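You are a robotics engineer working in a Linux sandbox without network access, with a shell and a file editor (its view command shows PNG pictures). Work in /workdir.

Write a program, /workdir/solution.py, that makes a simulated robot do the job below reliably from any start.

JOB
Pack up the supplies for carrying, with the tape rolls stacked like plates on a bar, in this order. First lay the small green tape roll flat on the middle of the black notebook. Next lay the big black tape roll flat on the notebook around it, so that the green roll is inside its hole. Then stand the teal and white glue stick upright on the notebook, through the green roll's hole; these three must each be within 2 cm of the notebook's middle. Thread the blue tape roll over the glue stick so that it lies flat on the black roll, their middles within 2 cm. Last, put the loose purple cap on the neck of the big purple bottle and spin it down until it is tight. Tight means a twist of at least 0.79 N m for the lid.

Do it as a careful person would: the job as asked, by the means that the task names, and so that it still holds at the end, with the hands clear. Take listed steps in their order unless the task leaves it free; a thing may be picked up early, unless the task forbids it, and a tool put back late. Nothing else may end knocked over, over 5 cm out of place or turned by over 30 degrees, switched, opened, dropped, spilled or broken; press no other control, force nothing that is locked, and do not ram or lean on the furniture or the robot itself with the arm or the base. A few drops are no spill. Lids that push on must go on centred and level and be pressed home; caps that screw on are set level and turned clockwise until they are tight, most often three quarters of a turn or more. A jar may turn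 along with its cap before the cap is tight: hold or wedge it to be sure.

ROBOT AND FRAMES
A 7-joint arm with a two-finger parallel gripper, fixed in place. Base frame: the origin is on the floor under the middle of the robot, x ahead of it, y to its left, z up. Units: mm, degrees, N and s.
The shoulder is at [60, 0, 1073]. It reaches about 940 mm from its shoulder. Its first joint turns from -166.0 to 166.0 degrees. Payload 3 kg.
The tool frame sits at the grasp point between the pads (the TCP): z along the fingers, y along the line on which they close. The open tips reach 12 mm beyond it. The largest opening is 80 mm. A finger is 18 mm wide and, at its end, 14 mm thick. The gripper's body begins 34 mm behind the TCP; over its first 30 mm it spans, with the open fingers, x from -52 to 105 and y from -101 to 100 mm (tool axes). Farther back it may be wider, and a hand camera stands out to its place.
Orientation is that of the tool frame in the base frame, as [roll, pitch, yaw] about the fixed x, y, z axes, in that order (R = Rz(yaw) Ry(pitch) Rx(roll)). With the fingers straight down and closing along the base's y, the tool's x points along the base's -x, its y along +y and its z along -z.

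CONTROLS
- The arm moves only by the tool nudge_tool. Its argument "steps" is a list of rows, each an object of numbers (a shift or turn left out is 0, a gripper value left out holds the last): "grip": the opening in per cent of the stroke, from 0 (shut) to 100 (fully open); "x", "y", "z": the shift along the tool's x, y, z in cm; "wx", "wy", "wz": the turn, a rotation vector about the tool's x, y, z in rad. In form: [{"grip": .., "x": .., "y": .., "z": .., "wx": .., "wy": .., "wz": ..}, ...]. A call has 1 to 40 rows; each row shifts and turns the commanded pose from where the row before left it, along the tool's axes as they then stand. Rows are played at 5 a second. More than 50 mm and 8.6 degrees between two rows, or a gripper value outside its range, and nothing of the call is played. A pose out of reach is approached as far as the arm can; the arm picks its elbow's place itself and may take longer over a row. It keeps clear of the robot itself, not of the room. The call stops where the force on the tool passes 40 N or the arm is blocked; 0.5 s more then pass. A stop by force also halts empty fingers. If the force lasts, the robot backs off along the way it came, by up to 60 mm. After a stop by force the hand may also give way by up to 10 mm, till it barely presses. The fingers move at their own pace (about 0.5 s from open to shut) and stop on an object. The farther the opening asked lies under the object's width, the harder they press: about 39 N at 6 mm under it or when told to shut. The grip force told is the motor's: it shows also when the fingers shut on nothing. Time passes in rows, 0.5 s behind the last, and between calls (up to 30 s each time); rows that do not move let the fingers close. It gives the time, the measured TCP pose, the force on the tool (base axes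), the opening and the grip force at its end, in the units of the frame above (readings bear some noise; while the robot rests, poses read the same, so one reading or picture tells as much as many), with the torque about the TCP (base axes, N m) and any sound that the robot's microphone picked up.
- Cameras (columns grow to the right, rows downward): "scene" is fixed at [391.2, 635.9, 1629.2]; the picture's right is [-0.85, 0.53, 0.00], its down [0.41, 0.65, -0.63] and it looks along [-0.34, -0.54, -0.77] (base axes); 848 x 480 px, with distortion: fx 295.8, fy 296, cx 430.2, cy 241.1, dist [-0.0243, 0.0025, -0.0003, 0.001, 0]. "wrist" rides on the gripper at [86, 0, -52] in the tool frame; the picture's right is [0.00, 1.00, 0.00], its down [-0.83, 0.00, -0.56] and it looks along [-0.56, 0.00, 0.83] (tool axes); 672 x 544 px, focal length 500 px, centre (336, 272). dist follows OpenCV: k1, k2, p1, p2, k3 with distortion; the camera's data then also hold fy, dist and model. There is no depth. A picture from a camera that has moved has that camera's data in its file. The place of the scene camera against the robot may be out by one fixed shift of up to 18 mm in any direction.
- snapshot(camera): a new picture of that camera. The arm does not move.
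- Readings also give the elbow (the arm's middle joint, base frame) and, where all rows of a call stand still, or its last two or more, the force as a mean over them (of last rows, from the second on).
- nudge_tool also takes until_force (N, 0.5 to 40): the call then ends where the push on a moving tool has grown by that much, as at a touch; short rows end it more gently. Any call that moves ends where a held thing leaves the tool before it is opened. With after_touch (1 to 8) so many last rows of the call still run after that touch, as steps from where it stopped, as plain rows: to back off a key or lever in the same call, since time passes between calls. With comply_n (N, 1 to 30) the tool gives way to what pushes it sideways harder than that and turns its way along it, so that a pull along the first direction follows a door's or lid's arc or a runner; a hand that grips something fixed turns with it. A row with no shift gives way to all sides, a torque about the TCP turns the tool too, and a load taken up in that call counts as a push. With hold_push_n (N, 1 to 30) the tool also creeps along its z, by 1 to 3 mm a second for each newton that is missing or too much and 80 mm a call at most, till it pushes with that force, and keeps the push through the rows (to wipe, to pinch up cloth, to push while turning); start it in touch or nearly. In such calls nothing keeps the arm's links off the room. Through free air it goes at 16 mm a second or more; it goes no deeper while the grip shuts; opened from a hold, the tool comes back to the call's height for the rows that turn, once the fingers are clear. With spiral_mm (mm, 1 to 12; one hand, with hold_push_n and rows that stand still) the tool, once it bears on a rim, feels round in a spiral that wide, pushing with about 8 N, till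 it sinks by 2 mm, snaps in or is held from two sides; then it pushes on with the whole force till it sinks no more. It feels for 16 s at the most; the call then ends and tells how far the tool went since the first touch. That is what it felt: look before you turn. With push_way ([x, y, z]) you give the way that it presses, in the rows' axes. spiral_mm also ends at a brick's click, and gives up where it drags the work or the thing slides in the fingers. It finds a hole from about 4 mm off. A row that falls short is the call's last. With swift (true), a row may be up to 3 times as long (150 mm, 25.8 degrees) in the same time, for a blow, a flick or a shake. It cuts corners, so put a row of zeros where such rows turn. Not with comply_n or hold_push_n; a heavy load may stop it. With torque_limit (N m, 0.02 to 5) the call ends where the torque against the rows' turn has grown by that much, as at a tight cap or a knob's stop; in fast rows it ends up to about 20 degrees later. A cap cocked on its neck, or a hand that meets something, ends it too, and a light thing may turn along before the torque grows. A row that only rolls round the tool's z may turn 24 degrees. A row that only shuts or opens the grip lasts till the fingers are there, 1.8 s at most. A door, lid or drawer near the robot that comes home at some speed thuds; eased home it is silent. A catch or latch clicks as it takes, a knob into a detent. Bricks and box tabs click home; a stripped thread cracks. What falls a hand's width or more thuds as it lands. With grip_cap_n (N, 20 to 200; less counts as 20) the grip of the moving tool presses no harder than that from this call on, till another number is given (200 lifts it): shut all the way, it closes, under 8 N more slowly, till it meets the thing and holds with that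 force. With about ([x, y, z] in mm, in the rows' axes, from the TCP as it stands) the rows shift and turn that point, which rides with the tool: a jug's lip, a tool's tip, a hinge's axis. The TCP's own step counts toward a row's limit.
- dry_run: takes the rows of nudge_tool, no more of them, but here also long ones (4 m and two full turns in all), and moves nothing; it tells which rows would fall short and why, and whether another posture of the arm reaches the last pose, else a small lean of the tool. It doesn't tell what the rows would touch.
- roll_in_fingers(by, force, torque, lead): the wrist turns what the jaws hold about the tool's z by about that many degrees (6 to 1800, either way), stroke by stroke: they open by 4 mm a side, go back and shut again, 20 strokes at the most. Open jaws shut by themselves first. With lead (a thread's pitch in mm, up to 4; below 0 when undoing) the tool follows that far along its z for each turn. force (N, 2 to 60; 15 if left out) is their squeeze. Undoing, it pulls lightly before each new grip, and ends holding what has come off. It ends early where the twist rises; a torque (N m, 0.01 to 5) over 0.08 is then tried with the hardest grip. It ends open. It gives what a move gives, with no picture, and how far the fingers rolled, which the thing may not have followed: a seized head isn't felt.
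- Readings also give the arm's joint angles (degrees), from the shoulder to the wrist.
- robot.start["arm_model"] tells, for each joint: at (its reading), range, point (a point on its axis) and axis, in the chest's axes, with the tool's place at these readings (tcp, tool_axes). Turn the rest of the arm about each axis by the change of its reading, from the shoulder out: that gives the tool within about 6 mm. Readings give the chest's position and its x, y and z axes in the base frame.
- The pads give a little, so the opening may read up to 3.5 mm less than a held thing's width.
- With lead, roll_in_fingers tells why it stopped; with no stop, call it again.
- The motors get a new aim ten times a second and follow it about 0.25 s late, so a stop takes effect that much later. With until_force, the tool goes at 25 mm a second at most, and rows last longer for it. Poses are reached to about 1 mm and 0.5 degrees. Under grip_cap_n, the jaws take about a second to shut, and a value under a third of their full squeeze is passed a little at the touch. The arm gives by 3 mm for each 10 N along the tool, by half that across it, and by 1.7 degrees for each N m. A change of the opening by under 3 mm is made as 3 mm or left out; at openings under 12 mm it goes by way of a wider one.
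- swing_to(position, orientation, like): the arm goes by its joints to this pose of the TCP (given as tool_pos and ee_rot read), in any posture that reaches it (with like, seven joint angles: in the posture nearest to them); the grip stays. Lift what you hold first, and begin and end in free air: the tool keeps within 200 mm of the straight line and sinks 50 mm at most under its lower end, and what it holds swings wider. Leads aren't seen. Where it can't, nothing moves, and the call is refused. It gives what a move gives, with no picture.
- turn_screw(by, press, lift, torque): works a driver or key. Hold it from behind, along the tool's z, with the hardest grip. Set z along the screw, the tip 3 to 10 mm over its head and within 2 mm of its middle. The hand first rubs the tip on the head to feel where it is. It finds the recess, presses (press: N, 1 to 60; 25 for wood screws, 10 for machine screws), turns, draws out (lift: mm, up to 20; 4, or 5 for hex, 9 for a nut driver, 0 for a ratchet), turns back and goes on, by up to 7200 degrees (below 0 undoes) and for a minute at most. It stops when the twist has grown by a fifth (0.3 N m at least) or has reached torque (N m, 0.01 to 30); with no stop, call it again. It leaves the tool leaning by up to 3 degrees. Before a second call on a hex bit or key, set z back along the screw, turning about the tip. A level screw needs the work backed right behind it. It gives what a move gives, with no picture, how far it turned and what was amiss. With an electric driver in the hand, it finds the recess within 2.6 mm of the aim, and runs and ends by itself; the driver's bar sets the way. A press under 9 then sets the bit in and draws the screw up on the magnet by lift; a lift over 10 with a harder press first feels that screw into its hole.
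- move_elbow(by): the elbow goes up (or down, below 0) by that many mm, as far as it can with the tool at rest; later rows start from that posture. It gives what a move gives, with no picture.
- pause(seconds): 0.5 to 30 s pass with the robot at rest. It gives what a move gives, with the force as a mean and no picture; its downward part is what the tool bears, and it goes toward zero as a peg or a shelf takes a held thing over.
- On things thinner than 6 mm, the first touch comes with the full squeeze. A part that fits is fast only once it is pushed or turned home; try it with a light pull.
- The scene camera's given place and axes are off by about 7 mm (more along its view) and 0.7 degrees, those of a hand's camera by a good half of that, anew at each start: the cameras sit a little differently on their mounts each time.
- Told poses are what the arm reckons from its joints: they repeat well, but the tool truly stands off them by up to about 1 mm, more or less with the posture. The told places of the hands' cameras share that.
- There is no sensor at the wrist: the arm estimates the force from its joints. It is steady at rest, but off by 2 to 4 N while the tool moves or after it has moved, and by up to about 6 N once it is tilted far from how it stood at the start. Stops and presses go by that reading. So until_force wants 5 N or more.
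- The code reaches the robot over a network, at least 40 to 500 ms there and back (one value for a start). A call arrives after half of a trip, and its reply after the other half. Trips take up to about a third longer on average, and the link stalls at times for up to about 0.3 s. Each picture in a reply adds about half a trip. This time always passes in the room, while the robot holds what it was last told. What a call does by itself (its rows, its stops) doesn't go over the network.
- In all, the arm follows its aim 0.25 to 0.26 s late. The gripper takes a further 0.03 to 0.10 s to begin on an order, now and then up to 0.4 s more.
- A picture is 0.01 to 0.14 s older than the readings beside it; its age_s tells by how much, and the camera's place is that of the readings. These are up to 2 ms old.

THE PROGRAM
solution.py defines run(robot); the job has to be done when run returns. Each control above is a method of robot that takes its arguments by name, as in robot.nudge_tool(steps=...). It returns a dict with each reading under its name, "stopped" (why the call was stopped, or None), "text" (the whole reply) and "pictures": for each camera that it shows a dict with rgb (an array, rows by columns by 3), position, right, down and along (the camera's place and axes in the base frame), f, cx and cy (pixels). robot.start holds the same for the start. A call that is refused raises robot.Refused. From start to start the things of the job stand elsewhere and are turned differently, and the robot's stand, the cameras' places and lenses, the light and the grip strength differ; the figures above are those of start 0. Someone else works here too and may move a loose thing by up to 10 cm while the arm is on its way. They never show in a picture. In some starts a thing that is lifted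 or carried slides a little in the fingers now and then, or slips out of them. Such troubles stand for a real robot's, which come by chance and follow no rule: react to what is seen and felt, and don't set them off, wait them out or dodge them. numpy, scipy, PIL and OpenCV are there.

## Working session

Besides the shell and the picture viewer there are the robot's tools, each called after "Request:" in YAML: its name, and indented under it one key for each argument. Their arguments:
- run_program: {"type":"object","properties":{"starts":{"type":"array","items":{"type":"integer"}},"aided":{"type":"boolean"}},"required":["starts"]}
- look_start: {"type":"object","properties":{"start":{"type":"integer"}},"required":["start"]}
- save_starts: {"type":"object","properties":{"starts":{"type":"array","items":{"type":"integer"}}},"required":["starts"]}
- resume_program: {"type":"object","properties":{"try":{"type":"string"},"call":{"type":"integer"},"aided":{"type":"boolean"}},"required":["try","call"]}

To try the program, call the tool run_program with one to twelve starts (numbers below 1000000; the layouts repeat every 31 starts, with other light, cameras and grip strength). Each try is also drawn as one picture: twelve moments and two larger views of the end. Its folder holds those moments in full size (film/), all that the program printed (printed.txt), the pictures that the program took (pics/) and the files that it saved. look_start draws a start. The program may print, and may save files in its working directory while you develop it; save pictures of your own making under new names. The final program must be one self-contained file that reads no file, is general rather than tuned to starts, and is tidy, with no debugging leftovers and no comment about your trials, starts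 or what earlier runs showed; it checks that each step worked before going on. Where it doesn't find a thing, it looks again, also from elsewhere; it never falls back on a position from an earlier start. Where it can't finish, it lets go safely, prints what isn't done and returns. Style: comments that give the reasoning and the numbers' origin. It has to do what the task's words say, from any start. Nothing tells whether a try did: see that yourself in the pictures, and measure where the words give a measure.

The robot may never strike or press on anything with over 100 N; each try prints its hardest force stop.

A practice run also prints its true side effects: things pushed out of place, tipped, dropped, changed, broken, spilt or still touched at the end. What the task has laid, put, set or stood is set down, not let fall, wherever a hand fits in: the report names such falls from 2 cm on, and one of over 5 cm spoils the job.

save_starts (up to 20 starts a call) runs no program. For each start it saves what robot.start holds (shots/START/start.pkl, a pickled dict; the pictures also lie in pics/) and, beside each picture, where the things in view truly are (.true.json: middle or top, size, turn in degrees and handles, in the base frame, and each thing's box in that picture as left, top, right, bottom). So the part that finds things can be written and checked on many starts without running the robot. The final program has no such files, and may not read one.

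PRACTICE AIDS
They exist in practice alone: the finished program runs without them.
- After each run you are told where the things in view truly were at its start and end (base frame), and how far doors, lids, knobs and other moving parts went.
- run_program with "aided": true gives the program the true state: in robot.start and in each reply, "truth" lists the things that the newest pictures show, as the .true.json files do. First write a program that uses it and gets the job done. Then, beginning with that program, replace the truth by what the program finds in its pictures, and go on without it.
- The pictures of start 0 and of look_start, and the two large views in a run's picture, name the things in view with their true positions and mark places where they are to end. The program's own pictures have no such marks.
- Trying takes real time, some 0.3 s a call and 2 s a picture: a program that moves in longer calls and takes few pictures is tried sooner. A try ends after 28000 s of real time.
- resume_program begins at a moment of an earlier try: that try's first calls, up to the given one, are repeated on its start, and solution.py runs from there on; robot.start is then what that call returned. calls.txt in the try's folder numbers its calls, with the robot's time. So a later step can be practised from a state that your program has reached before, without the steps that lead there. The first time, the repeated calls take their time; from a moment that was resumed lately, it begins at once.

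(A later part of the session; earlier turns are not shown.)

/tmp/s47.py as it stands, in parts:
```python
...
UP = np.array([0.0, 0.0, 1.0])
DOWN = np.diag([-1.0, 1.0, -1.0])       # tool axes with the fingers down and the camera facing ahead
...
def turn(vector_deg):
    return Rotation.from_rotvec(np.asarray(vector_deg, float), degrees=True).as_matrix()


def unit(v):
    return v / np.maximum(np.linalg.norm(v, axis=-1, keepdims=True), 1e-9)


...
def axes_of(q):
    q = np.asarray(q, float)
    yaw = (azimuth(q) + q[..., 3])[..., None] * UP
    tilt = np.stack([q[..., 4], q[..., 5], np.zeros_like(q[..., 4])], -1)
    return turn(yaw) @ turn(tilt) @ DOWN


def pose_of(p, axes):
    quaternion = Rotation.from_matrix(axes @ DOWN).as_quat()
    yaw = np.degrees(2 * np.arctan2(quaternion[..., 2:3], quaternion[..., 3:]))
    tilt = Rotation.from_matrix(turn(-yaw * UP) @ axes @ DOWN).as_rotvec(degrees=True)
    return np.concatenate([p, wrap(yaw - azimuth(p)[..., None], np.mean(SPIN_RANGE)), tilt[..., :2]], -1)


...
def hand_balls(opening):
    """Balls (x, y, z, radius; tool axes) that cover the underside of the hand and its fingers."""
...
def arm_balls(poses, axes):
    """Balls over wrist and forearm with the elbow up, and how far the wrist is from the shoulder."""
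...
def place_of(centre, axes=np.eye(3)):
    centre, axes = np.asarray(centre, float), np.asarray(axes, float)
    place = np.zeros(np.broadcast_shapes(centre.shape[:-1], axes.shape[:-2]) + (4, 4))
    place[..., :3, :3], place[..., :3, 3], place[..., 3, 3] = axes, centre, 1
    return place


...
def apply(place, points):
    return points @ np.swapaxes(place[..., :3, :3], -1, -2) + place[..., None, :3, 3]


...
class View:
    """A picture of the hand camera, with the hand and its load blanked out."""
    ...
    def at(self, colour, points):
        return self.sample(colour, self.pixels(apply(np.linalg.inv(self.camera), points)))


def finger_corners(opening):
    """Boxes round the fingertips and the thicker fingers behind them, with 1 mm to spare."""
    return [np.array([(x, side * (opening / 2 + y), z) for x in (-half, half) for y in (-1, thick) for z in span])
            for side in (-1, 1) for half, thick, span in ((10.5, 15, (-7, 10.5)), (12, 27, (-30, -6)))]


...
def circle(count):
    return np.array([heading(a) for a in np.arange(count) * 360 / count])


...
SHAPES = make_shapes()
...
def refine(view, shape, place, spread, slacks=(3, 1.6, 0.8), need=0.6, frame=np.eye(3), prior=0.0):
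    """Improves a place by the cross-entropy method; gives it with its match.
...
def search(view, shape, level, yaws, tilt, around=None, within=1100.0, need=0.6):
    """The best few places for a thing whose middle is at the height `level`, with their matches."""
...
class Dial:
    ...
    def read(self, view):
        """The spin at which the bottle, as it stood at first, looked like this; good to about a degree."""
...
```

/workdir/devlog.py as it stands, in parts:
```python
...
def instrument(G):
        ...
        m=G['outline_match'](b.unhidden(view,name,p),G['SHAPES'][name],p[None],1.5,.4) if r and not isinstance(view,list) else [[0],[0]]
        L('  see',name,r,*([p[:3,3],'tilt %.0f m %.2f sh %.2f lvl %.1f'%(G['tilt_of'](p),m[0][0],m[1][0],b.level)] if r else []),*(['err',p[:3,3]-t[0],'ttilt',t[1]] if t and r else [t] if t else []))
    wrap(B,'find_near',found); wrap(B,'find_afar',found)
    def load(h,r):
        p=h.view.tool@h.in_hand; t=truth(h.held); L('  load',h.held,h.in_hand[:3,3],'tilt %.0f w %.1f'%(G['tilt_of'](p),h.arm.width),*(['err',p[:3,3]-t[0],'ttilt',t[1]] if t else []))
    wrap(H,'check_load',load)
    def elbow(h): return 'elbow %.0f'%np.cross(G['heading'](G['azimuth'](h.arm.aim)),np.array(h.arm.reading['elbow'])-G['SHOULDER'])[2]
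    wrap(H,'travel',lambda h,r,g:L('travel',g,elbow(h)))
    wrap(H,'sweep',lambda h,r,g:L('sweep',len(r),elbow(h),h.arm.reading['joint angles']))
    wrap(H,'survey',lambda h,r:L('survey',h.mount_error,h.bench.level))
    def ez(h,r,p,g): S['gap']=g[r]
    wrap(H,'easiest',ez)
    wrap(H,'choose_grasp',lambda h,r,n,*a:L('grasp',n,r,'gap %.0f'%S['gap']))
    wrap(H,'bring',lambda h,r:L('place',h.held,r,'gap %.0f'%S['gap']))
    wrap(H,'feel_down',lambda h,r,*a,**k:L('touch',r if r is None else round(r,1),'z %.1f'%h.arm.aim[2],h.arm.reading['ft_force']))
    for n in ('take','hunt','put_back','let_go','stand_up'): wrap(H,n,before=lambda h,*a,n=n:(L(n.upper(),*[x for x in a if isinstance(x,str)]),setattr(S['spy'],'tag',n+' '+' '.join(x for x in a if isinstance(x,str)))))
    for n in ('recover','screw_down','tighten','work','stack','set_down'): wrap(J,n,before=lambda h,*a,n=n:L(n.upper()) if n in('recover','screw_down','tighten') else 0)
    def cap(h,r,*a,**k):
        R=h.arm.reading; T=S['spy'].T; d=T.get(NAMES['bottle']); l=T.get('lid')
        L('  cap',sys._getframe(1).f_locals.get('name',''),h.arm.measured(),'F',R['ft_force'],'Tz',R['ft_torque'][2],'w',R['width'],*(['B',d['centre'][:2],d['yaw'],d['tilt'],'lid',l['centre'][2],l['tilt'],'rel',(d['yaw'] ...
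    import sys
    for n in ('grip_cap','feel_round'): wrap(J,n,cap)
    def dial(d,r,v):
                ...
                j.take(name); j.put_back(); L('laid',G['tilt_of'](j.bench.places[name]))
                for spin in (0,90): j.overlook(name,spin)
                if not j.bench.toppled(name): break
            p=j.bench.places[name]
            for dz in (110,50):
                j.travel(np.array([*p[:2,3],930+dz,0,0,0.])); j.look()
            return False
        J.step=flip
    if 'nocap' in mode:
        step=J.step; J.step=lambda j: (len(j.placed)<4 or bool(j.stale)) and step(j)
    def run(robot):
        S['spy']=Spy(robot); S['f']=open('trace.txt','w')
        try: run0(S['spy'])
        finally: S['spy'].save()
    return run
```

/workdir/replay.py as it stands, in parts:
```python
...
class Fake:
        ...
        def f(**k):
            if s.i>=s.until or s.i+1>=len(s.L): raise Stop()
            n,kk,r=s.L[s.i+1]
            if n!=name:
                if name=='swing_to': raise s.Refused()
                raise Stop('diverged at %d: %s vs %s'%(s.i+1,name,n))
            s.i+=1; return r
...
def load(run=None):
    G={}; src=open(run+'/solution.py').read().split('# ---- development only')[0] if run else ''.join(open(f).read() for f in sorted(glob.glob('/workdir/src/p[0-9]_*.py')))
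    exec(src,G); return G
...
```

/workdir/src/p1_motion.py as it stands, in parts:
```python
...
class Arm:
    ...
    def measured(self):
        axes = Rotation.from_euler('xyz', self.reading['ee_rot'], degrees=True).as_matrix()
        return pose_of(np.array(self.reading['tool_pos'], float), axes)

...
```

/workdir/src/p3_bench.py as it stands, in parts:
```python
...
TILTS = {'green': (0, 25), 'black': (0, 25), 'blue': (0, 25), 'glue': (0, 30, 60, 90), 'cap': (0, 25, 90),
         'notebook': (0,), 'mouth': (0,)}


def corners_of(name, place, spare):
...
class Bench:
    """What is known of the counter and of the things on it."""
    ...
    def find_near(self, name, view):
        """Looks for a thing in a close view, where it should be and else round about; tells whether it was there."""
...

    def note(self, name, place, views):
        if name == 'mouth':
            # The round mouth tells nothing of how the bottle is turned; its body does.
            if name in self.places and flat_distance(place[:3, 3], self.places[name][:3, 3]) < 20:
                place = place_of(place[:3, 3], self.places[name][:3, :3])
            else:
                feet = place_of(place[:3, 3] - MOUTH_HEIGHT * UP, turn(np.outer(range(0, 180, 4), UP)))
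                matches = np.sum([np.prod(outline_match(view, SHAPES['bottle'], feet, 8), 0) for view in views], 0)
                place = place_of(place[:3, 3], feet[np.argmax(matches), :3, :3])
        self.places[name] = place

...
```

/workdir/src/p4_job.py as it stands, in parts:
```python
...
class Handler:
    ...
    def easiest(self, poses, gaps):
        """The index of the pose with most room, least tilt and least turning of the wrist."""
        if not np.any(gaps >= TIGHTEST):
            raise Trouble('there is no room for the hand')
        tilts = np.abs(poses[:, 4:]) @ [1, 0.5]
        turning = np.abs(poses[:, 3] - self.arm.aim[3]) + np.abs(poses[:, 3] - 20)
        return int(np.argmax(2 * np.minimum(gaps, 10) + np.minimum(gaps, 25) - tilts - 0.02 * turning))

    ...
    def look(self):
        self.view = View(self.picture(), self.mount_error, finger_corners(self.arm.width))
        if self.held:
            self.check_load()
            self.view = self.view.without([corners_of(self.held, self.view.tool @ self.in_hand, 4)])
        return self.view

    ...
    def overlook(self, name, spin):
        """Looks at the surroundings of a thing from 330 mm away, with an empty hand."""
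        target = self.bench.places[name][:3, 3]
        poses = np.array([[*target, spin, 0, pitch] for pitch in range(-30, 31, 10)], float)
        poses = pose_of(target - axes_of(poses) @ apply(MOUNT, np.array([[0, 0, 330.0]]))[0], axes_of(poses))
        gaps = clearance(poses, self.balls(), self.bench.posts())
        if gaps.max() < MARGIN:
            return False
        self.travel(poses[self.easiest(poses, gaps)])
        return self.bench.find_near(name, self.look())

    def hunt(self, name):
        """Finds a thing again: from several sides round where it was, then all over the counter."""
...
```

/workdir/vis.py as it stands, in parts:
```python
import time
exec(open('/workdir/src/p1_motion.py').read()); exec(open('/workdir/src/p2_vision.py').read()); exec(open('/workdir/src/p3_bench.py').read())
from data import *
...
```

View /tmp/a.png

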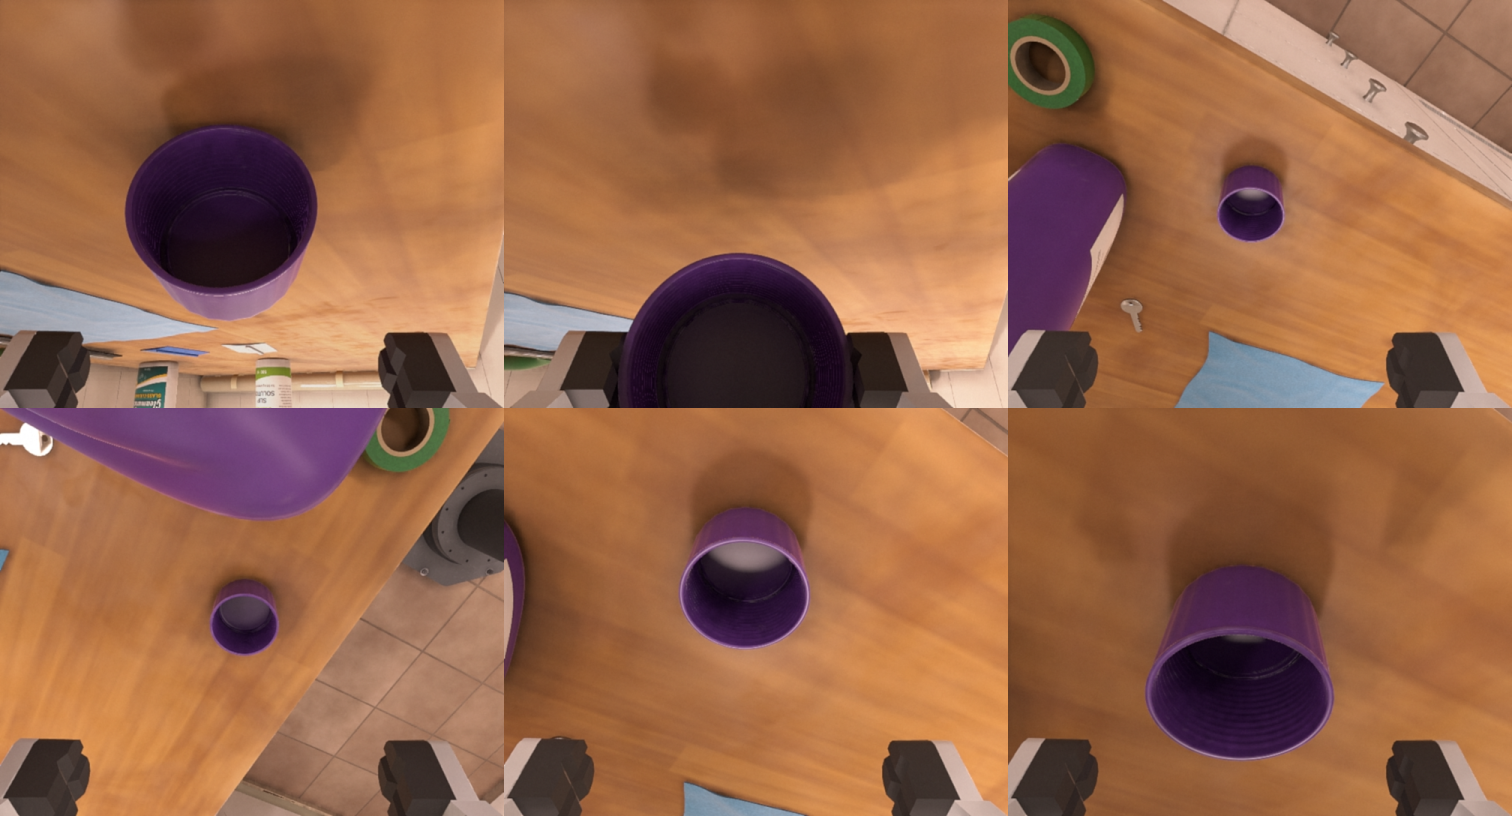

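```bash
cd /workdir && cat > th.py <<'E'
from replay import *
import re
G=load(); globals().update(G)
def hollow(view,place):
    end=np.sign((view.camera[:3,3]-place[:3,3])@place[:3,2])
    face=end*20*UP
    inner,rim=(view.at('dark',apply(place,circle(24)*r+face)[None])[0] for r in (21,27.5))
    eye=unit(view.camera[:3,3]-apply(place,face[None])[0])
    return np.percentile(inner,70)-np.median(rim), abs(eye@place[:3,2])
for d in sorted(glob.glob('runs/04[02578]_*')+glob.glob('runs/036_*')):
    try: t=open(d+'/trace.txt').read()
    except: continue
    L=pickle.load(open(d+'/log.pkl','rb'))
    m=re.search(r'survey \[([^\]]*)\]',t); me=np.array(m.group(1).split(),float) if m else np.array([1.9,4.9,2.4])
    out=[]
    for i,xyz,tilt,tt in re.findall(r'^ *(\d+) +\S+ +see cap True \[([^\]]*)\] tilt (\S+) m (?!0.00).* ttilt (\S+)',t,re.M):
        i=int(i); 
        if L[i][0]!='snapshot': continue
        v=View(L[i][2]['pictures']['wrist'],me,finger_corners(80)); c=np.array(xyz.split(),float); p=place_of(c)
        if float(tilt)>45:
            p=max((refine(v,SHAPES['cap'],place_of(c,turn([0,0,a])@turn([0,90,0])),[1,1,1,0,0,8]) for a in range(0,180,20)),key=lambda x:x[1])[0]
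        out.append('%d:%s %.2f(%.2f)'%(i,tt,*hollow(v,p)))
    print(d,out)
E
python3 th.py
```

```text
runs/036_start0 ['115:0 0.38(0.68)', '117:0 0.13(0.34)']
runs/036_start1 ['180:0 0.21(0.84)', '182:0 0.85(0.67)']
runs/036_start13 ['114:0 0.01(0.77)', '116:0 0.27(0.50)']
runs/036_start19 ['154:0 0.22(0.71)', '156:0 0.02(0.40)']
runs/036_start3 ['126:0 0.13(0.84)', '128:0 0.51(0.67)']
runs/036_start4 ['124:0 0.12(0.79)', '126:0 0.66(0.53)']
runs/040_start35 ['29:0 -0.17(0.78)', '31:0 0.09(0.54)']
runs/040_start44 ['29:0 0.02(0.75)', '31:0 0.12(0.48)']
runs/040_start50 ['29:0 0.28(0.72)', '31:0 0.01(0.41)']
runs/040_start56 ['29:0 0.03(0.82)', '31:0 0.45(0.60)']
runs/042_start36 ['29:0 -0.05(0.79)', '31:0 0.52(0.56)']
runs/042_start50 ['29:0 0.26(0.72)', '31:0 0.05(0.42)']
runs/042_start56 ['29:0 0.06(0.82)', '31:0 0.39(0.60)']
runs/042_start58 ['29:0 -0.32(0.82)', '31:0 0.55(0.61)']
runs/045_start10 ['128:0 0.12(0.85)', '130:0 0.55(0.67)']
runs/045_start11 ['116:0 -0.18(0.84)', '118:0 0.27(0.68)']
runs/045_start12 []
runs/045_start14 ['120:0 0.12(0.84)', '122:0 0.74(0.65)']
runs/045_start15 ['114:0 0.06(0.84)', '116:0 0.57(0.66)']
runs/045_start16 ['133:0 0.15(0.82)', '135:0 0.54(0.63)']
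runs/045_start18 ['137:0 0.09(0.81)', '139:0 0.25(0.61)']
runs/045_start9 ['113:0 0.15(0.84)', '115:0 0.81(0.66)']
runs/047_start36 ['29:0 0.39(0.66)', '31:0 0.47(0.31)', '44:89 0.57(0.11)', '46:89 1.13(0.34)']
runs/048_start36 ['4:89 1.07(0.32)', '6:89 1.31(0.45)', '18:90 1.10(0.42)', '20:90 1.03(0.20)', '24:90 1.19(0.72)', '26:90 1.17(0.87)', '40:180 1.95(0.80)', '42:180 1.46(0.89)']
```

```bash
cd /workdir && python3 - <<'E'
def sub(path, old, new, count=1):
    s=open(path).read(); assert old in s, (path, old); open(path,'w').write(s.replace(old,new,count))
p4='src/p4_job.py'; p3='src/p3_bench.py'
sub(p3,'''    def note(self, name, place, views):
        if name == 'mouth':
''','''    def tell_ends(self, view):
        """Finds which end of the cap is the open one; tells whether either faced the camera enough for that."""
        place = self.places['cap']
        facing = unit(view.camera[:3, 3] - place[:3, 3]) @ place[:3, 2]
        inner, rim = (view.at('dark', apply(place, circle(24) * radius + 20 * np.sign(facing) * UP)[None]) for radius in (21, 27.5))
        # Inside, the open end is about half as bright as its rim, whereas the top is of one shade.
        if (np.percentile(inner, 70) - np.median(rim) > 0.7) == (facing > 0):
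            self.places['cap'] = place @ FLIP
        return abs(facing) > 0.25

    def note(self, name, place, views):
        if name == 'cap' and name in self.places and place[:3, 2] @ self.places[name][:3, 2] < 0:
            place = place @ FLIP   # its outline is the same both ways up
        if name == 'mouth':
''')
sub(p3,'''         'notebook': (0,), 'mouth': (0,)}
''','''         'notebook': (0,), 'mouth': (0,)}
FLIP = place_of(np.zeros(3), DOWN)
''')
sub(p4,'''        return self.bench.find_near(name, self.look())

    def hunt''','''        return self.bench.find_near(name, self.look()) and (name != 'cap' or self.bench.tell_ends(self.view))

    def hunt''')
E
tail -3 runs/048_start36/calls.txt; python3 - <<'E'
import pickle,numpy as np,sys
sys.path.insert(0,'/workdir')
from replay import *
G=load(); st=pickle.load(open('state.pkl','rb'))
st['bench']['places']['cap']=G['place_of']([240,620,932]); st['stale']={'cap'}; st['placed']=list(G['STACK']); st['reviewed']=True
pickle.dump(st,open('state.pkl','wb'))
E
cat >> devlog.py <<'E'
E
python3 - <<'E'
s=open('/workdir/devlog.py').read()
s=s.replace("    if 'nocap' in mode:","    if 'noscrew' in mode: J.screw_down=lambda j:setattr(j,'twist',1)\n    if 'nocap' in mode:")
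open('/workdir/devlog.py','w').write(s)
E
echo "state caponly noscrew" > mode.txt; ./build.sh dev
```

```text
89 166.9 s snapshot
90 168.3 s nudge_tool
91 168.5 s snapshot
1314 solution.py
```

Request:
resume_program:
  try: "048_start36"
  call: 88
  aided: true

```text
start 36: the program ran to its end; ended at 339 s after 90 calls; force stops 0; side effects: none; picture: runs/049_start36/film.png
truly, at the start (base frame, mm): insulating tape middle [364.0, 483.0, 919.0], turned -10.0 degrees; notebook middle [544.0, 408.0, 916.0], turned 121.0 degrees; duct tape middle [774.0, 356.0, 934.0], turned 119.0 degrees; glue stick middle [577.0, 256.0, 958.0], turned -21.0 degrees; masking tape middle [793.0, 156.0, 922.0], turned 121.0 degrees; laundry detergent middle [431.0, 615.0, 1051.0], turned 45.0 degrees
truly, at the end (base frame, mm): insulating tape middle [364.0, 483.0, 919.0], turned -10.0 degrees; notebook middle [544.0, 408.0, 916.0], turned 121.0 degrees; duct tape middle [774.0, 356.0, 934.0], turned 119.0 degrees; glue stick middle [577.0, 256.0, 958.0], turned -21.0 degrees; masking tape middle [793.0, 156.0, 922.0], turned 121.0 degrees; laundry detergent middle [439.0, 613.0, 1051.0], turned 47.0 degrees; lid middle [439.0, 613.0, 1179.0], turned 150.0 degrees; tape measure middle [552.0, 679.0, 943.0], turned 115.0 degrees; door key middle [440.0, 767.0, 911.0], turned 75.0 degrees; pencil middle [693.0, 523.0, 914.0], turned 127.0 degrees; marker pen middle [736.0, 580.0, 919.0], turned 142.0 degrees
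truly, parts that move: tool drawer slides from 0 (shut) to 420 (open) mm: 0 at the start, 0 to 0 on the way, 0 at the end; tape drawer slides from 0 (shut) to 420 (open) mm: 0 at the start, 0 to 0 on the way, 0 at the end
Done.
```

```bash
cd /workdir; cut -c1-180 runs/049_start36/trace.txt
```

```text
   0  166.6 HUNT cap
   1  168.7 travel [ 212.3  524.4 1152.4    0.     0.     0. ] elbow -4
   2  168.7   see cap True [254.7 636.9 932. ] tilt 0 m 0.89 sh 1.00 lvl 912.0 err [ 1.7 -1.1  2. ] ttilt 180
   2  168.7 TAKE cap
   2  168.7 grasp cap [250.4 634.8 946.3  10.7   0.  -30. ] gap 5
   4  174.6 travel [ 250.4  634.8 1049.3   10.7    0.   -30. ] elbow 15
   6  175.5   see cap True [252.8 636.5 932. ] tilt 180 m 0.82 sh 0.65 lvl 912.0 err [-0.2 -1.5  2. ] ttilt 180
   8  177.3   see cap True [252.9 637.3 932. ] tilt 180 m 0.65 sh 1.00 lvl 912.0 err [-0.1 -0.7  2. ] ttilt 180
  13  184.2   load cap [ 5.3  0.  14.2] tilt 180 w 56.6 err [-0.6 -0.9  1.1] ttilt 180
  14  185.9 PUT_BACK
  16  193.1 travel [238.5 648.8 997.4  69.3   0.   60.3] elbow 108
  18  198.2 touch -1.5 z 941.9 [-2.4, -0.8, 1.5]
  18  198.2 LET_GO
  20  201.1 HUNT black
  22  211.1 travel [ 686.1  308.9 1156.4    0.     0.     0. ] elbow 16
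  23  211.1   see black True [774.  354.3 934.7] tilt 0 m 0.85 sh 1.00 lvl 910.7 err [-0.  -1.7  0.7] ttilt 0
  23  211.1 HUNT cap
  24  215.9 travel [ 221.2  544.7 1159.8    0.     0.     0. ] elbow -0
  25  215.9   see cap True [248.5 634.  939.7] tilt 90 m 0.77 sh 1.00 lvl 910.7 err [ 0.5 -1.   0.7] ttilt 90
  26  221.3 travel [ 305.7  616.9 1174.1   95.2   -0.    10. ] elbow -12
  27  221.3   see cap True [247.7 634.7 939.7] tilt 89 m 0.93 sh 1.00 lvl 910.7 err [-0.3 -0.3  0.7] ttilt 90
  27  221.3 TAKE cap
  27  221.3 grasp cap [237.2 637.6 944.5  68.5   0.    1.5] gap 24
  29  227.0 travel [ 237.2  637.6 1029.    68.5    0.     1.5] elbow -24
  31  228.0   see cap True [247.6 633.9 939.7] tilt 89 m 0.99 sh 1.00 lvl 910.7 err [-0.4 -1.1  0.7] ttilt 90
  33  229.6   see cap True [247.5 633.9 939.7] tilt 87 m 0.92 sh 1.00 lvl 910.7 err [-0.5 -1.1  0.7] ttilt 90
  38  236.6   load cap [9.5 0.  5. ] tilt 87 w 56.2 err [-0.2 -1.1  1. ] ttilt 90
  39  238.3 PUT_BACK
  40  240.7 travel [247.6 649.  998.6  34.   -0.    0.3] elbow -19
  42  245.6 touch 0.8 z 945.4 [-1.0, -1.3, -0.3]
  42  245.6 LET_GO
  44  248.6 HUNT black
  45  254.9 travel [ 684.8  310.  1155.1    0.     0.     0. ] elbow 14
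  46  254.9   see black True [775.  354.6 934.3] tilt 0 m 0.80 sh 1.00 lvl 910.3 err [ 1.  -1.4  0.3] ttilt 0
  46  254.9 HUNT cap
  47  259.8 travel [ 222.8  544.2 1160.9    0.     0.     0. ] elbow -1
  48  259.8   see cap True [262.1 644.3 939.3] tilt 89 m 0.96 sh 1.00 lvl 910.3 err [ 1.1 -0.7  0.3] ttilt 90
  48  259.8 TAKE cap
  48  259.8 grasp cap [259.1 640.4 943.4  34.3  -0.  -35.4] gap -1
  50  265.7 travel [ 259.1  640.4 1028.1   34.3   -0.   -35.4] elbow -20
  52  266.6   see cap True [260.5 644.7 939.3] tilt 92 m 0.98 sh 0.80 lvl 910.3 err [-0.5 -0.3  0.3] ttilt 90
  54  268.4   see cap True [260.4 646.8 937.8] tilt 85 m 0.95 sh 1.00 lvl 910.3 err [-0.6  1.8 -1.2] ttilt 90
  59  275.4   load cap [-1.8 -0.   3.1] tilt 85 w 57.4 err [-0.5  1.2 -2.2] ttilt 91
  60  277.1 PUT_BACK
  62  282.9 travel [249.5 641.1 987.6  58.4  -0.2  54.1] elbow 75
  64  287.9 touch 1.5 z 935.1 [-1.0, 0.3, 0.8]
  64  287.9 LET_GO
  66  290.8 HUNT black
  67  298.2 travel [ 685.8  310.4 1154.7    0.     0.     0. ] elbow 40
  68  298.2   see black True [774.6 354.7 934. ] tilt 0 m 0.83 sh 1.00 lvl 910.0 err [ 0.6 -1.3 -0. ] ttilt 0
  68  298.2 HUNT cap
  69  303.1 travel [ 222.4  544.2 1152.2    0.     0.     0. ] elbow 0
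  70  303.1   see cap True [250.2 639.4 930. ] tilt 0 m 0.87 sh 1.00 lvl 910.0 err [ 1.2 -1.6 -0. ] ttilt 0
  70  303.1 TAKE cap
  70  303.1 grasp cap [250.2 639.4 932.   -1.4   0.    8. ] gap 12
  72  306.8 travel [ 250.2  639.4 1035.    -1.4    0.     8. ] elbow 12
  74  307.8   see cap True [249.3 639.6 930. ] tilt 0 m 0.91 sh 1.00 lvl 910.0 err [ 0.3 -1.4 -0. ] ttilt 0
  76  309.6   see cap True [248.9 639.6 930. ] tilt 0 m 0.86 sh 1.00 lvl 910.0 err [-0.1 -1.4 -0. ] ttilt 0
  81  316.5   load cap [-0.5  0.   2.1] tilt 1 w 56.2 err [-1.2 -2.6  0.1] ttilt 0
  82  322.9 travel [ 395.6  595.6 1237.1  143.4    0.2    8.3] elbow 2
  83  322.9   load cap [-0.5  0.   2.1] tilt 0 w 56.2 err [ 0.9 -0.   0.2] ttilt 0
  83  322.9   see mouth True [ 439.2  612.3 1162.5] tilt 0 m 0.95 sh 1.00 lvl 910.0 err [-0.8 -1.7 -0. ] ttilt 0
  84  324.4 travel [ 439.4  612.4 1235.1  145.8    0.2    8.3] elbow 3
  85  324.4   load cap [-0.5  0.   2.1] tilt 0 w 56.2 err [ 1.1  0.4 -0.7] ttilt 0
  86  325.8 place cap [ 439.4  612.4 1181.1  145.8    0.2    8.3] gap 12
  87  328.2 touch 33.8 z 1214.9 [-0.2, 0.2, 0.7]
  88  335.8   cap feel_round [ 440.4  613.9 1181.3  145.6    0.2    8.2] F [0.2, -0.4, -0.4] Tz -0.04 w 56.2 B [439.0, 613.0] 47.0 0 lid 1179.0 0 rel 257.0 stopped in row 3: it san
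  88  335.8 LET_GO
```

```bash
cd /workdir && python3 - <<'E'
def sub(path, old, new, count=1):
    s=open(path).read(); assert old in s, (path, old); open(path,'w').write(s.replace(old,new,count))
p4='src/p4_job.py'
sub(p4,"        tilts = np.abs(poses[:, 4:]) @ [1, 0.5]\n","        tilts = np.abs(poses[:, 4:]) @ [1, 0.4] + 0.2 * np.maximum(poses[:, 5], 0)   # pointing outward, the hand reaches farther\n")
import pickle
L=pickle.load(open('runs/049_start36/log.pkl','rb'))
last=None
for i,(n,k,r) in enumerate(L):
    for t in r.get('truth',[]) or []:
        if t['name']=='laundry detergent' and (t['centre'],t['yaw'])!=last: last=(t['centre'],t['yaw']); print(i,n,last)
for i in range(60,83):
    n,k,r=L[i]
    if 'tool_pos' in r: print(i,n,r['tool_pos'],r['ee_rot'],r['ft_force'],r['joint angles'],[t['centre'] for t in r.get('truth',[]) if t['name']=='laundry detergent'])
E
```

```text
0 start ([431.0, 615.0, 1051.0], 45.0)
50 nudge_tool ([436.0, 615.0, 1051.0], 46.0)
53 nudge_tool ([440.0, 614.0, 1051.0], 47.0)
88 nudge_tool ([439.0, 613.0, 1051.0], 47.0)
60 nudge_tool [257.7, 642.4, 995.4] [-180.0, 30.8, -72.8] [0.9, 0.9, -2.1] [59.5, 17.7, 13.0, 115.0, 32.7, 25.9, -63.1] [[440.0, 614.0, 1051.0]]
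61 nudge_tool [249.6, 640.0, 988.5] [-179.4, -54.2, -48.5] [-1.7, 0.2, 0.2] [89.9, 54.6, -8.1, 52.8, -33.6, 109.7, -49.7] [[440.0, 614.0, 1051.0]]
62 move_elbow [249.5, 640.1, 987.4] [-179.6, -54.1, -48.4] [-1.7, -0.2, -0.2] [89.8, 54.8, -8.1, 52.6, -33.6, 109.7, -49.7] [[440.0, 614.0, 1051.0]]
63 nudge_tool [249.5, 640.1, 987.4] [-179.6, -54.1, -48.4] [-1.8, -0.2, 0.0] [89.8, 54.8, -8.1, 52.6, -33.6, 109.7, -49.7] [[440.0, 614.0, 1051.0]]
64 nudge_tool [249.9, 640.7, 935.1] [-179.6, -54.1, -48.4] [-1.0, 0.3, 0.8] [89.2, 57.9, -7.2, 54.3, -33.0, 105.9, -46.6] [[440.0, 614.0, 1051.0]]
65 nudge_tool [250.0, 640.7, 935.0] [-179.6, -54.1, -48.4] [-0.7, 0.4, 0.1] [89.2, 57.8, -7.2, 54.3, -33.0, 105.9, -46.6] [[440.0, 614.0, 1051.0]]
66 nudge_tool [250.1, 640.5, 980.0] [-179.6, -54.0, -48.4] [-1.4, -0.5, 0.5] [89.5, 55.1, -7.5, 52.9, -33.8, 109.2, -49.2] [[440.0, 614.0, 1051.0]]
67 nudge_tool [686.6, 310.6, 1154.5] [179.8, -0.3, -153.6] [0.9, 1.1, -1.4] [47.2, 31.4, -31.3, 66.0, 15.9, 86.9, -7.6] [[440.0, 614.0, 1051.0]]
69 nudge_tool [222.1, 543.9, 1153.0] [-179.9, -0.1, -106.7] [0.7, -0.2, -0.1] [77.9, 1.0, -4.4, 105.0, -0.1, 74.1, 0.1] [[440.0, 614.0, 1051.0]]
71 nudge_tool [222.5, 543.7, 1153.0] [-180.0, -0.1, -106.7] [0.6, -0.1, 0.2] [77.8, 1.0, -4.5, 105.1, 0.1, 74.0, 0.0] [[440.0, 614.0, 1051.0]]
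72 nudge_tool [250.1, 639.4, 1035.8] [179.7, -7.8, -107.9] [-0.4, -0.6, 0.6] [79.7, 27.9, -8.2, 83.4, 4.2, 76.7, -1.1] [[440.0, 614.0, 1051.0]]
73 nudge_tool [250.3, 639.3, 1035.3] [179.8, -8.3, -108.0] [-1.2, -0.1, 0.3] [79.7, 28.2, -8.2, 82.9, 4.2, 77.4, -1.0] [[440.0, 614.0, 1051.0]]
75 nudge_tool [249.2, 639.2, 977.7] [179.8, -8.3, -108.0] [-1.5, 0.5, 0.8] [79.2, 30.8, -7.3, 87.4, 4.3, 70.3, -1.0] [[440.0, 614.0, 1051.0]]
77 nudge_tool [249.1, 639.2, 977.7] [179.8, -8.3, -108.0] [-1.5, 0.5, 0.4] [79.3, 30.7, -7.3, 87.5, 4.2, 70.3, -1.0] [[440.0, 614.0, 1051.0]]
78 nudge_tool [249.2, 639.3, 932.0] [179.8, -8.3, -108.0] [0.1, -0.4, 0.9] [80.5, 33.8, -8.6, 89.7, 5.6, 65.2, -1.8] [[440.0, 614.0, 1051.0]]
79 nudge_tool [249.1, 639.3, 932.1] [179.8, -8.3, -108.0] [0.1, -0.4, 0.8] [80.5, 33.8, -8.6, 89.8, 5.6, 65.2, -1.7] [[440.0, 614.0, 1051.0]]
80 nudge_tool [248.9, 639.3, 962.2] [179.8, -8.3, -108.0] [-0.6, -0.5, -0.3] [80.3, 31.7, -8.5, 88.4, 5.1, 68.5, -1.4] [[440.0, 614.0, 1051.0]]
82 nudge_tool [396.0, 595.7, 1237.9] [-180.0, -8.3, 23.9] [-0.6, -0.7, 0.2] [60.0, 21.3, 2.9, 66.8, -6.3, 85.4, -141.2] [[440.0, 614.0, 1051.0]]
```

```bash
cd /workdir && cat > tb.py <<'E'
from replay import *
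G=load(); globals().update(G)
L=pickle.load(open('runs/049_start36/log.pkl','rb'))
for i in range(47,59):
    n,k,r=L[i]
    if 'tool_pos' in r: print(i,n,r['tool_pos'],r['ee_rot'],r['ft_force'],r['joint angles'],r['elbow'],[t['centre'] for t in r.get('truth',[]) if t['name']=='laundry detergent'])
st=pickle.load(open('state.pkl','rb')); b=Bench.__new__(Bench); b.__dict__.update(st['bench'])
print(b.places['mouth'])
posts=b.posts(('cap',),False)[:4]; print(posts)
for i in (50,53,56):
    r=L[i][2]; q=pose_of(np.array(r['tool_pos']),Rotation.from_euler('xyz',r['ee_rot'],degrees=True).as_matrix())
    ax=axes_of(q[None]); arm,span=arm_balls(q[None],ax); hb=hand_balls(80)
    c=np.vstack([q[:3]+hb[:,:3]@ax[0].T,arm[0,:,:3]]); rad=np.r_[hb[:,3],arm[0,:,3]]
    aside=np.hypot(c[:,None,0]-posts[:,0],c[:,None,1]-posts[:,1])-posts[:,2]; above=c[:,None,2]-posts[:,3]
    ap=(np.hypot(np.maximum(aside,0),np.maximum(above,0))+np.minimum(np.maximum(aside,above),0)).min(1)-rad
    print(i,q,'hand',ap[:-9].min(),hb[np.argmin(ap[:-9])],'arm',ap[-9:]); print(arm[0])
E
python3 tb.py; ls runs/049_start36/film
```

```text
47 nudge_tool [222.8, 543.4, 1160.2] [-180.0, 0.1, -106.6] [-0.3, 0.2, -0.9] [59.6, 0.8, 13.8, 104.4, -0.2, 74.8, 0.1] [86.0, 83.0, 1388.1] [[431.0, 615.0, 1051.0]]
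49 nudge_tool [222.7, 543.5, 1160.4] [179.9, 0.1, -106.6] [-0.7, 0.1, -0.7] [59.6, 0.8, 13.8, 104.4, -0.1, 74.7, 0.0] [86.0, 83.0, 1388.1] [[431.0, 615.0, 1051.0]]
50 nudge_tool [257.7, 640.3, 1027.4] [-179.3, 35.1, -72.5] [-3.8, -0.3, 1.0] [58.0, 14.2, 14.5, 116.1, 39.0, 25.7, -68.1] [125.0, 141.8, 1359.8] [[436.0, 615.0, 1051.0]]
51 nudge_tool [257.7, 640.3, 1027.4] [-179.3, 35.1, -72.5] [-3.9, -0.5, 0.9] [58.0, 14.2, 14.5, 116.1, 39.0, 25.7, -68.0] [125.1, 143.1, 1360.0] [[436.0, 615.0, 1051.0]]
53 nudge_tool [257.4, 639.5, 987.5] [-179.5, 37.5, -72.1] [-2.1, 0.3, -1.4] [55.1, 18.1, 18.5, 117.2, 48.1, 20.7, -78.5] [137.1, 156.1, 1349.0] [[440.0, 614.0, 1051.0]]
55 nudge_tool [258.2, 642.8, 986.5] [-180.0, 30.8, -72.8] [0.0, -0.1, -1.4] [60.4, 18.6, 12.2, 115.0, 33.7, 25.2, -64.1] [132.0, 163.1, 1347.0] [[440.0, 614.0, 1051.0]]
56 nudge_tool [258.0, 642.5, 941.3] [-180.0, 30.9, -72.8] [-0.6, -0.6, -1.6] [58.9, 23.3, 14.6, 115.5, 36.7, 20.2, -68.4] [144.9, 180.0, 1332.0] [[440.0, 614.0, 1051.0]]
57 nudge_tool [257.7, 642.6, 941.5] [-180.0, 30.8, -72.8] [-0.3, -0.6, -1.8] [58.9, 23.3, 14.5, 115.5, 36.6, 20.3, -68.3] [144.1, 180.1, 1332.1] [[440.0, 614.0, 1051.0]]
58 nudge_tool [257.5, 642.6, 971.1] [-180.0, 30.8, -72.8] [-0.2, 0.7, -2.0] [59.3, 20.1, 13.6, 115.4, 34.4, 23.3, -65.4] [137.0, 168.0, 1342.1] [[440.0, 614.0, 1051.0]]
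[[   0.8   -0.6    0.   432. ]
 [   0.6    0.8    0.   611.8]
 [   0.     0.     1.  1164.5]
 [   0.     0.     0.     1. ]]
[[ 775.3  352.9   57.5  960. ]
 [ 795.8  152.6   56.   937. ]
 [ 363.9  480.4   31.   931. ]
 [ 580.2  252.3   12.5 1009. ]]
50 [ 257.7  640.3 1027.4   34.4   -0.6  -35.1] hand 88.15341767595017 [ 93. -13. -47.  13.] arm [148.8 168.3 211.4 185.4 235.9 308.6 345.5 362.5 429.3]
[[ 270.9  595.  1094.5   52. ]
 [ 279.8  564.7 1139.5   58. ]
 [ 291.1  526.  1196.7   60. ]
 [ 244.7  460.1 1161.4   62. ]
 [ 186.3  485.8 1190.2   62. ]
 [ 153.8  429.3 1232.2   45. ]
 [ 146.4  361.9 1261.8   50. ]
 [ 170.7  275.8 1277.4   65. ]
 [ 145.   211.7 1317.8   70. ]]
53 [257.4 639.5 987.5  34.9  -0.4 -37.5] hand 57.51947808120468 [ 93. -13. -47.  13.] arm [114.2 126.9 166.  143.6 198.2 276.7 317.4 336.8 406.6]
[[ 272.1  591.8 1052.6   52. ]
 [ 281.9  559.8 1096.2   58. ]
 [ 294.4  519.  1151.7   60. ]
 [ 245.6  455.2 1115.9   62. ]
 [ 188.7  480.9 1147.5   62. ]
 [ 157.8  428.6 1196.5   45. ]
 [ 151.2  365.3 1231.9   50. ]
 [ 175.7  283.6 1252.2   65. ]
 [ 151.3  224.  1299.6   70. ]]
56 [258.  642.5 941.3  34.3  -0.  -30.9] hand 47.589484961599524 [ 93. -13. -47.  13.] arm [ 94.7 102.2 138.9 116.3 171.4 247.9 287.9 308.5 378.4]
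[[ 270.5  602.3 1011.7   52. ]
 [ 278.8  575.3 1058.9   58. ]
 [ 289.4  541.  1118.9   60. ]
 [ 246.4  471.3 1086.7   62. ]
 [ 186.3  496.8 1111.9   62. ]
 [ 156.1  445.9 1162.3   45. ]
 [ 151.7  384.1 1201.8   50. ]
 [ 180.2  304.  1230.    65. ]
 [ 157.2  245.8 1279.9   70. ]]
00_81s.png
01_94s.png
02_110s.png
03_127s.png
04_143s.png
05_162s.png
06_193s.png
07_221s.png
08_247s.png
09_274s.png
10_305s.png
11_339s.png
```

```bash
cd /workdir && cat > fk.py <<'E'
from replay import *
G=load(); globals().update(G)
def fkpts(M,q):
    T=np.eye(4); pts=[]; axs=[]
    for j,a in zip(M['joints'],q):
        p=np.array(j['point'],float); ax=np.array(j['axis'],float)
        pts.append(apply(T,p[None])[0]); axs.append(T[:3,:3]@ax)
        R=turn(ax*(a-j['at'])); T=T@place_of(p-R@p,R)
    return np.array(pts)+[0,0,1073.2],np.array(axs)
if __name__=='__main__':
    L0=pickle.load(open('runs/047_start36/log.pkl','rb')); M=L0[0][2]['arm_model']; print(M)
E
python3 fk.py | cut -c1-1500
```

```text
{'at': [53.33, -14.18, 28.51, 82.56, 7.13, 109.82, 83.54], 'range': [[-164.0, 164.0], [-99.0, 99.0], [-164.0, 164.0], [6.0, 174.0], [-164.0, 164.0], [-33.0, 179.0], [-209.0, 119.0]], 'point': [[60.0, 0.0, 0.0], [60.0, 0.0, 0.0], [13.8, -62.1, 306.4], [24.2, 17.8, 324.1], [51.5, 350.3, 531.3], [51.5, 350.3, 531.3], [61.4, 437.8, 424.3]], 'axis': [[0.0, 0.0, 1.0], [-0.8021, 0.5972, 0.0], [-0.1463, -0.1965, 0.9695], [-0.9812, 0.1535, -0.1169], [0.1058, 0.9348, 0.3391], [-0.9936, 0.1125, -0.0002], [0.0002, 0.0, -1.0]], 'slides': [False, False, False, False, False, False, False], 'tcp': [61.4, 437.8, 324.3], 'tool_axes': [[-1.0, 0.0, -0.0002], [0.0, 1.0, 0.0], [0.0002, 0.0, -1.0]]}
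```

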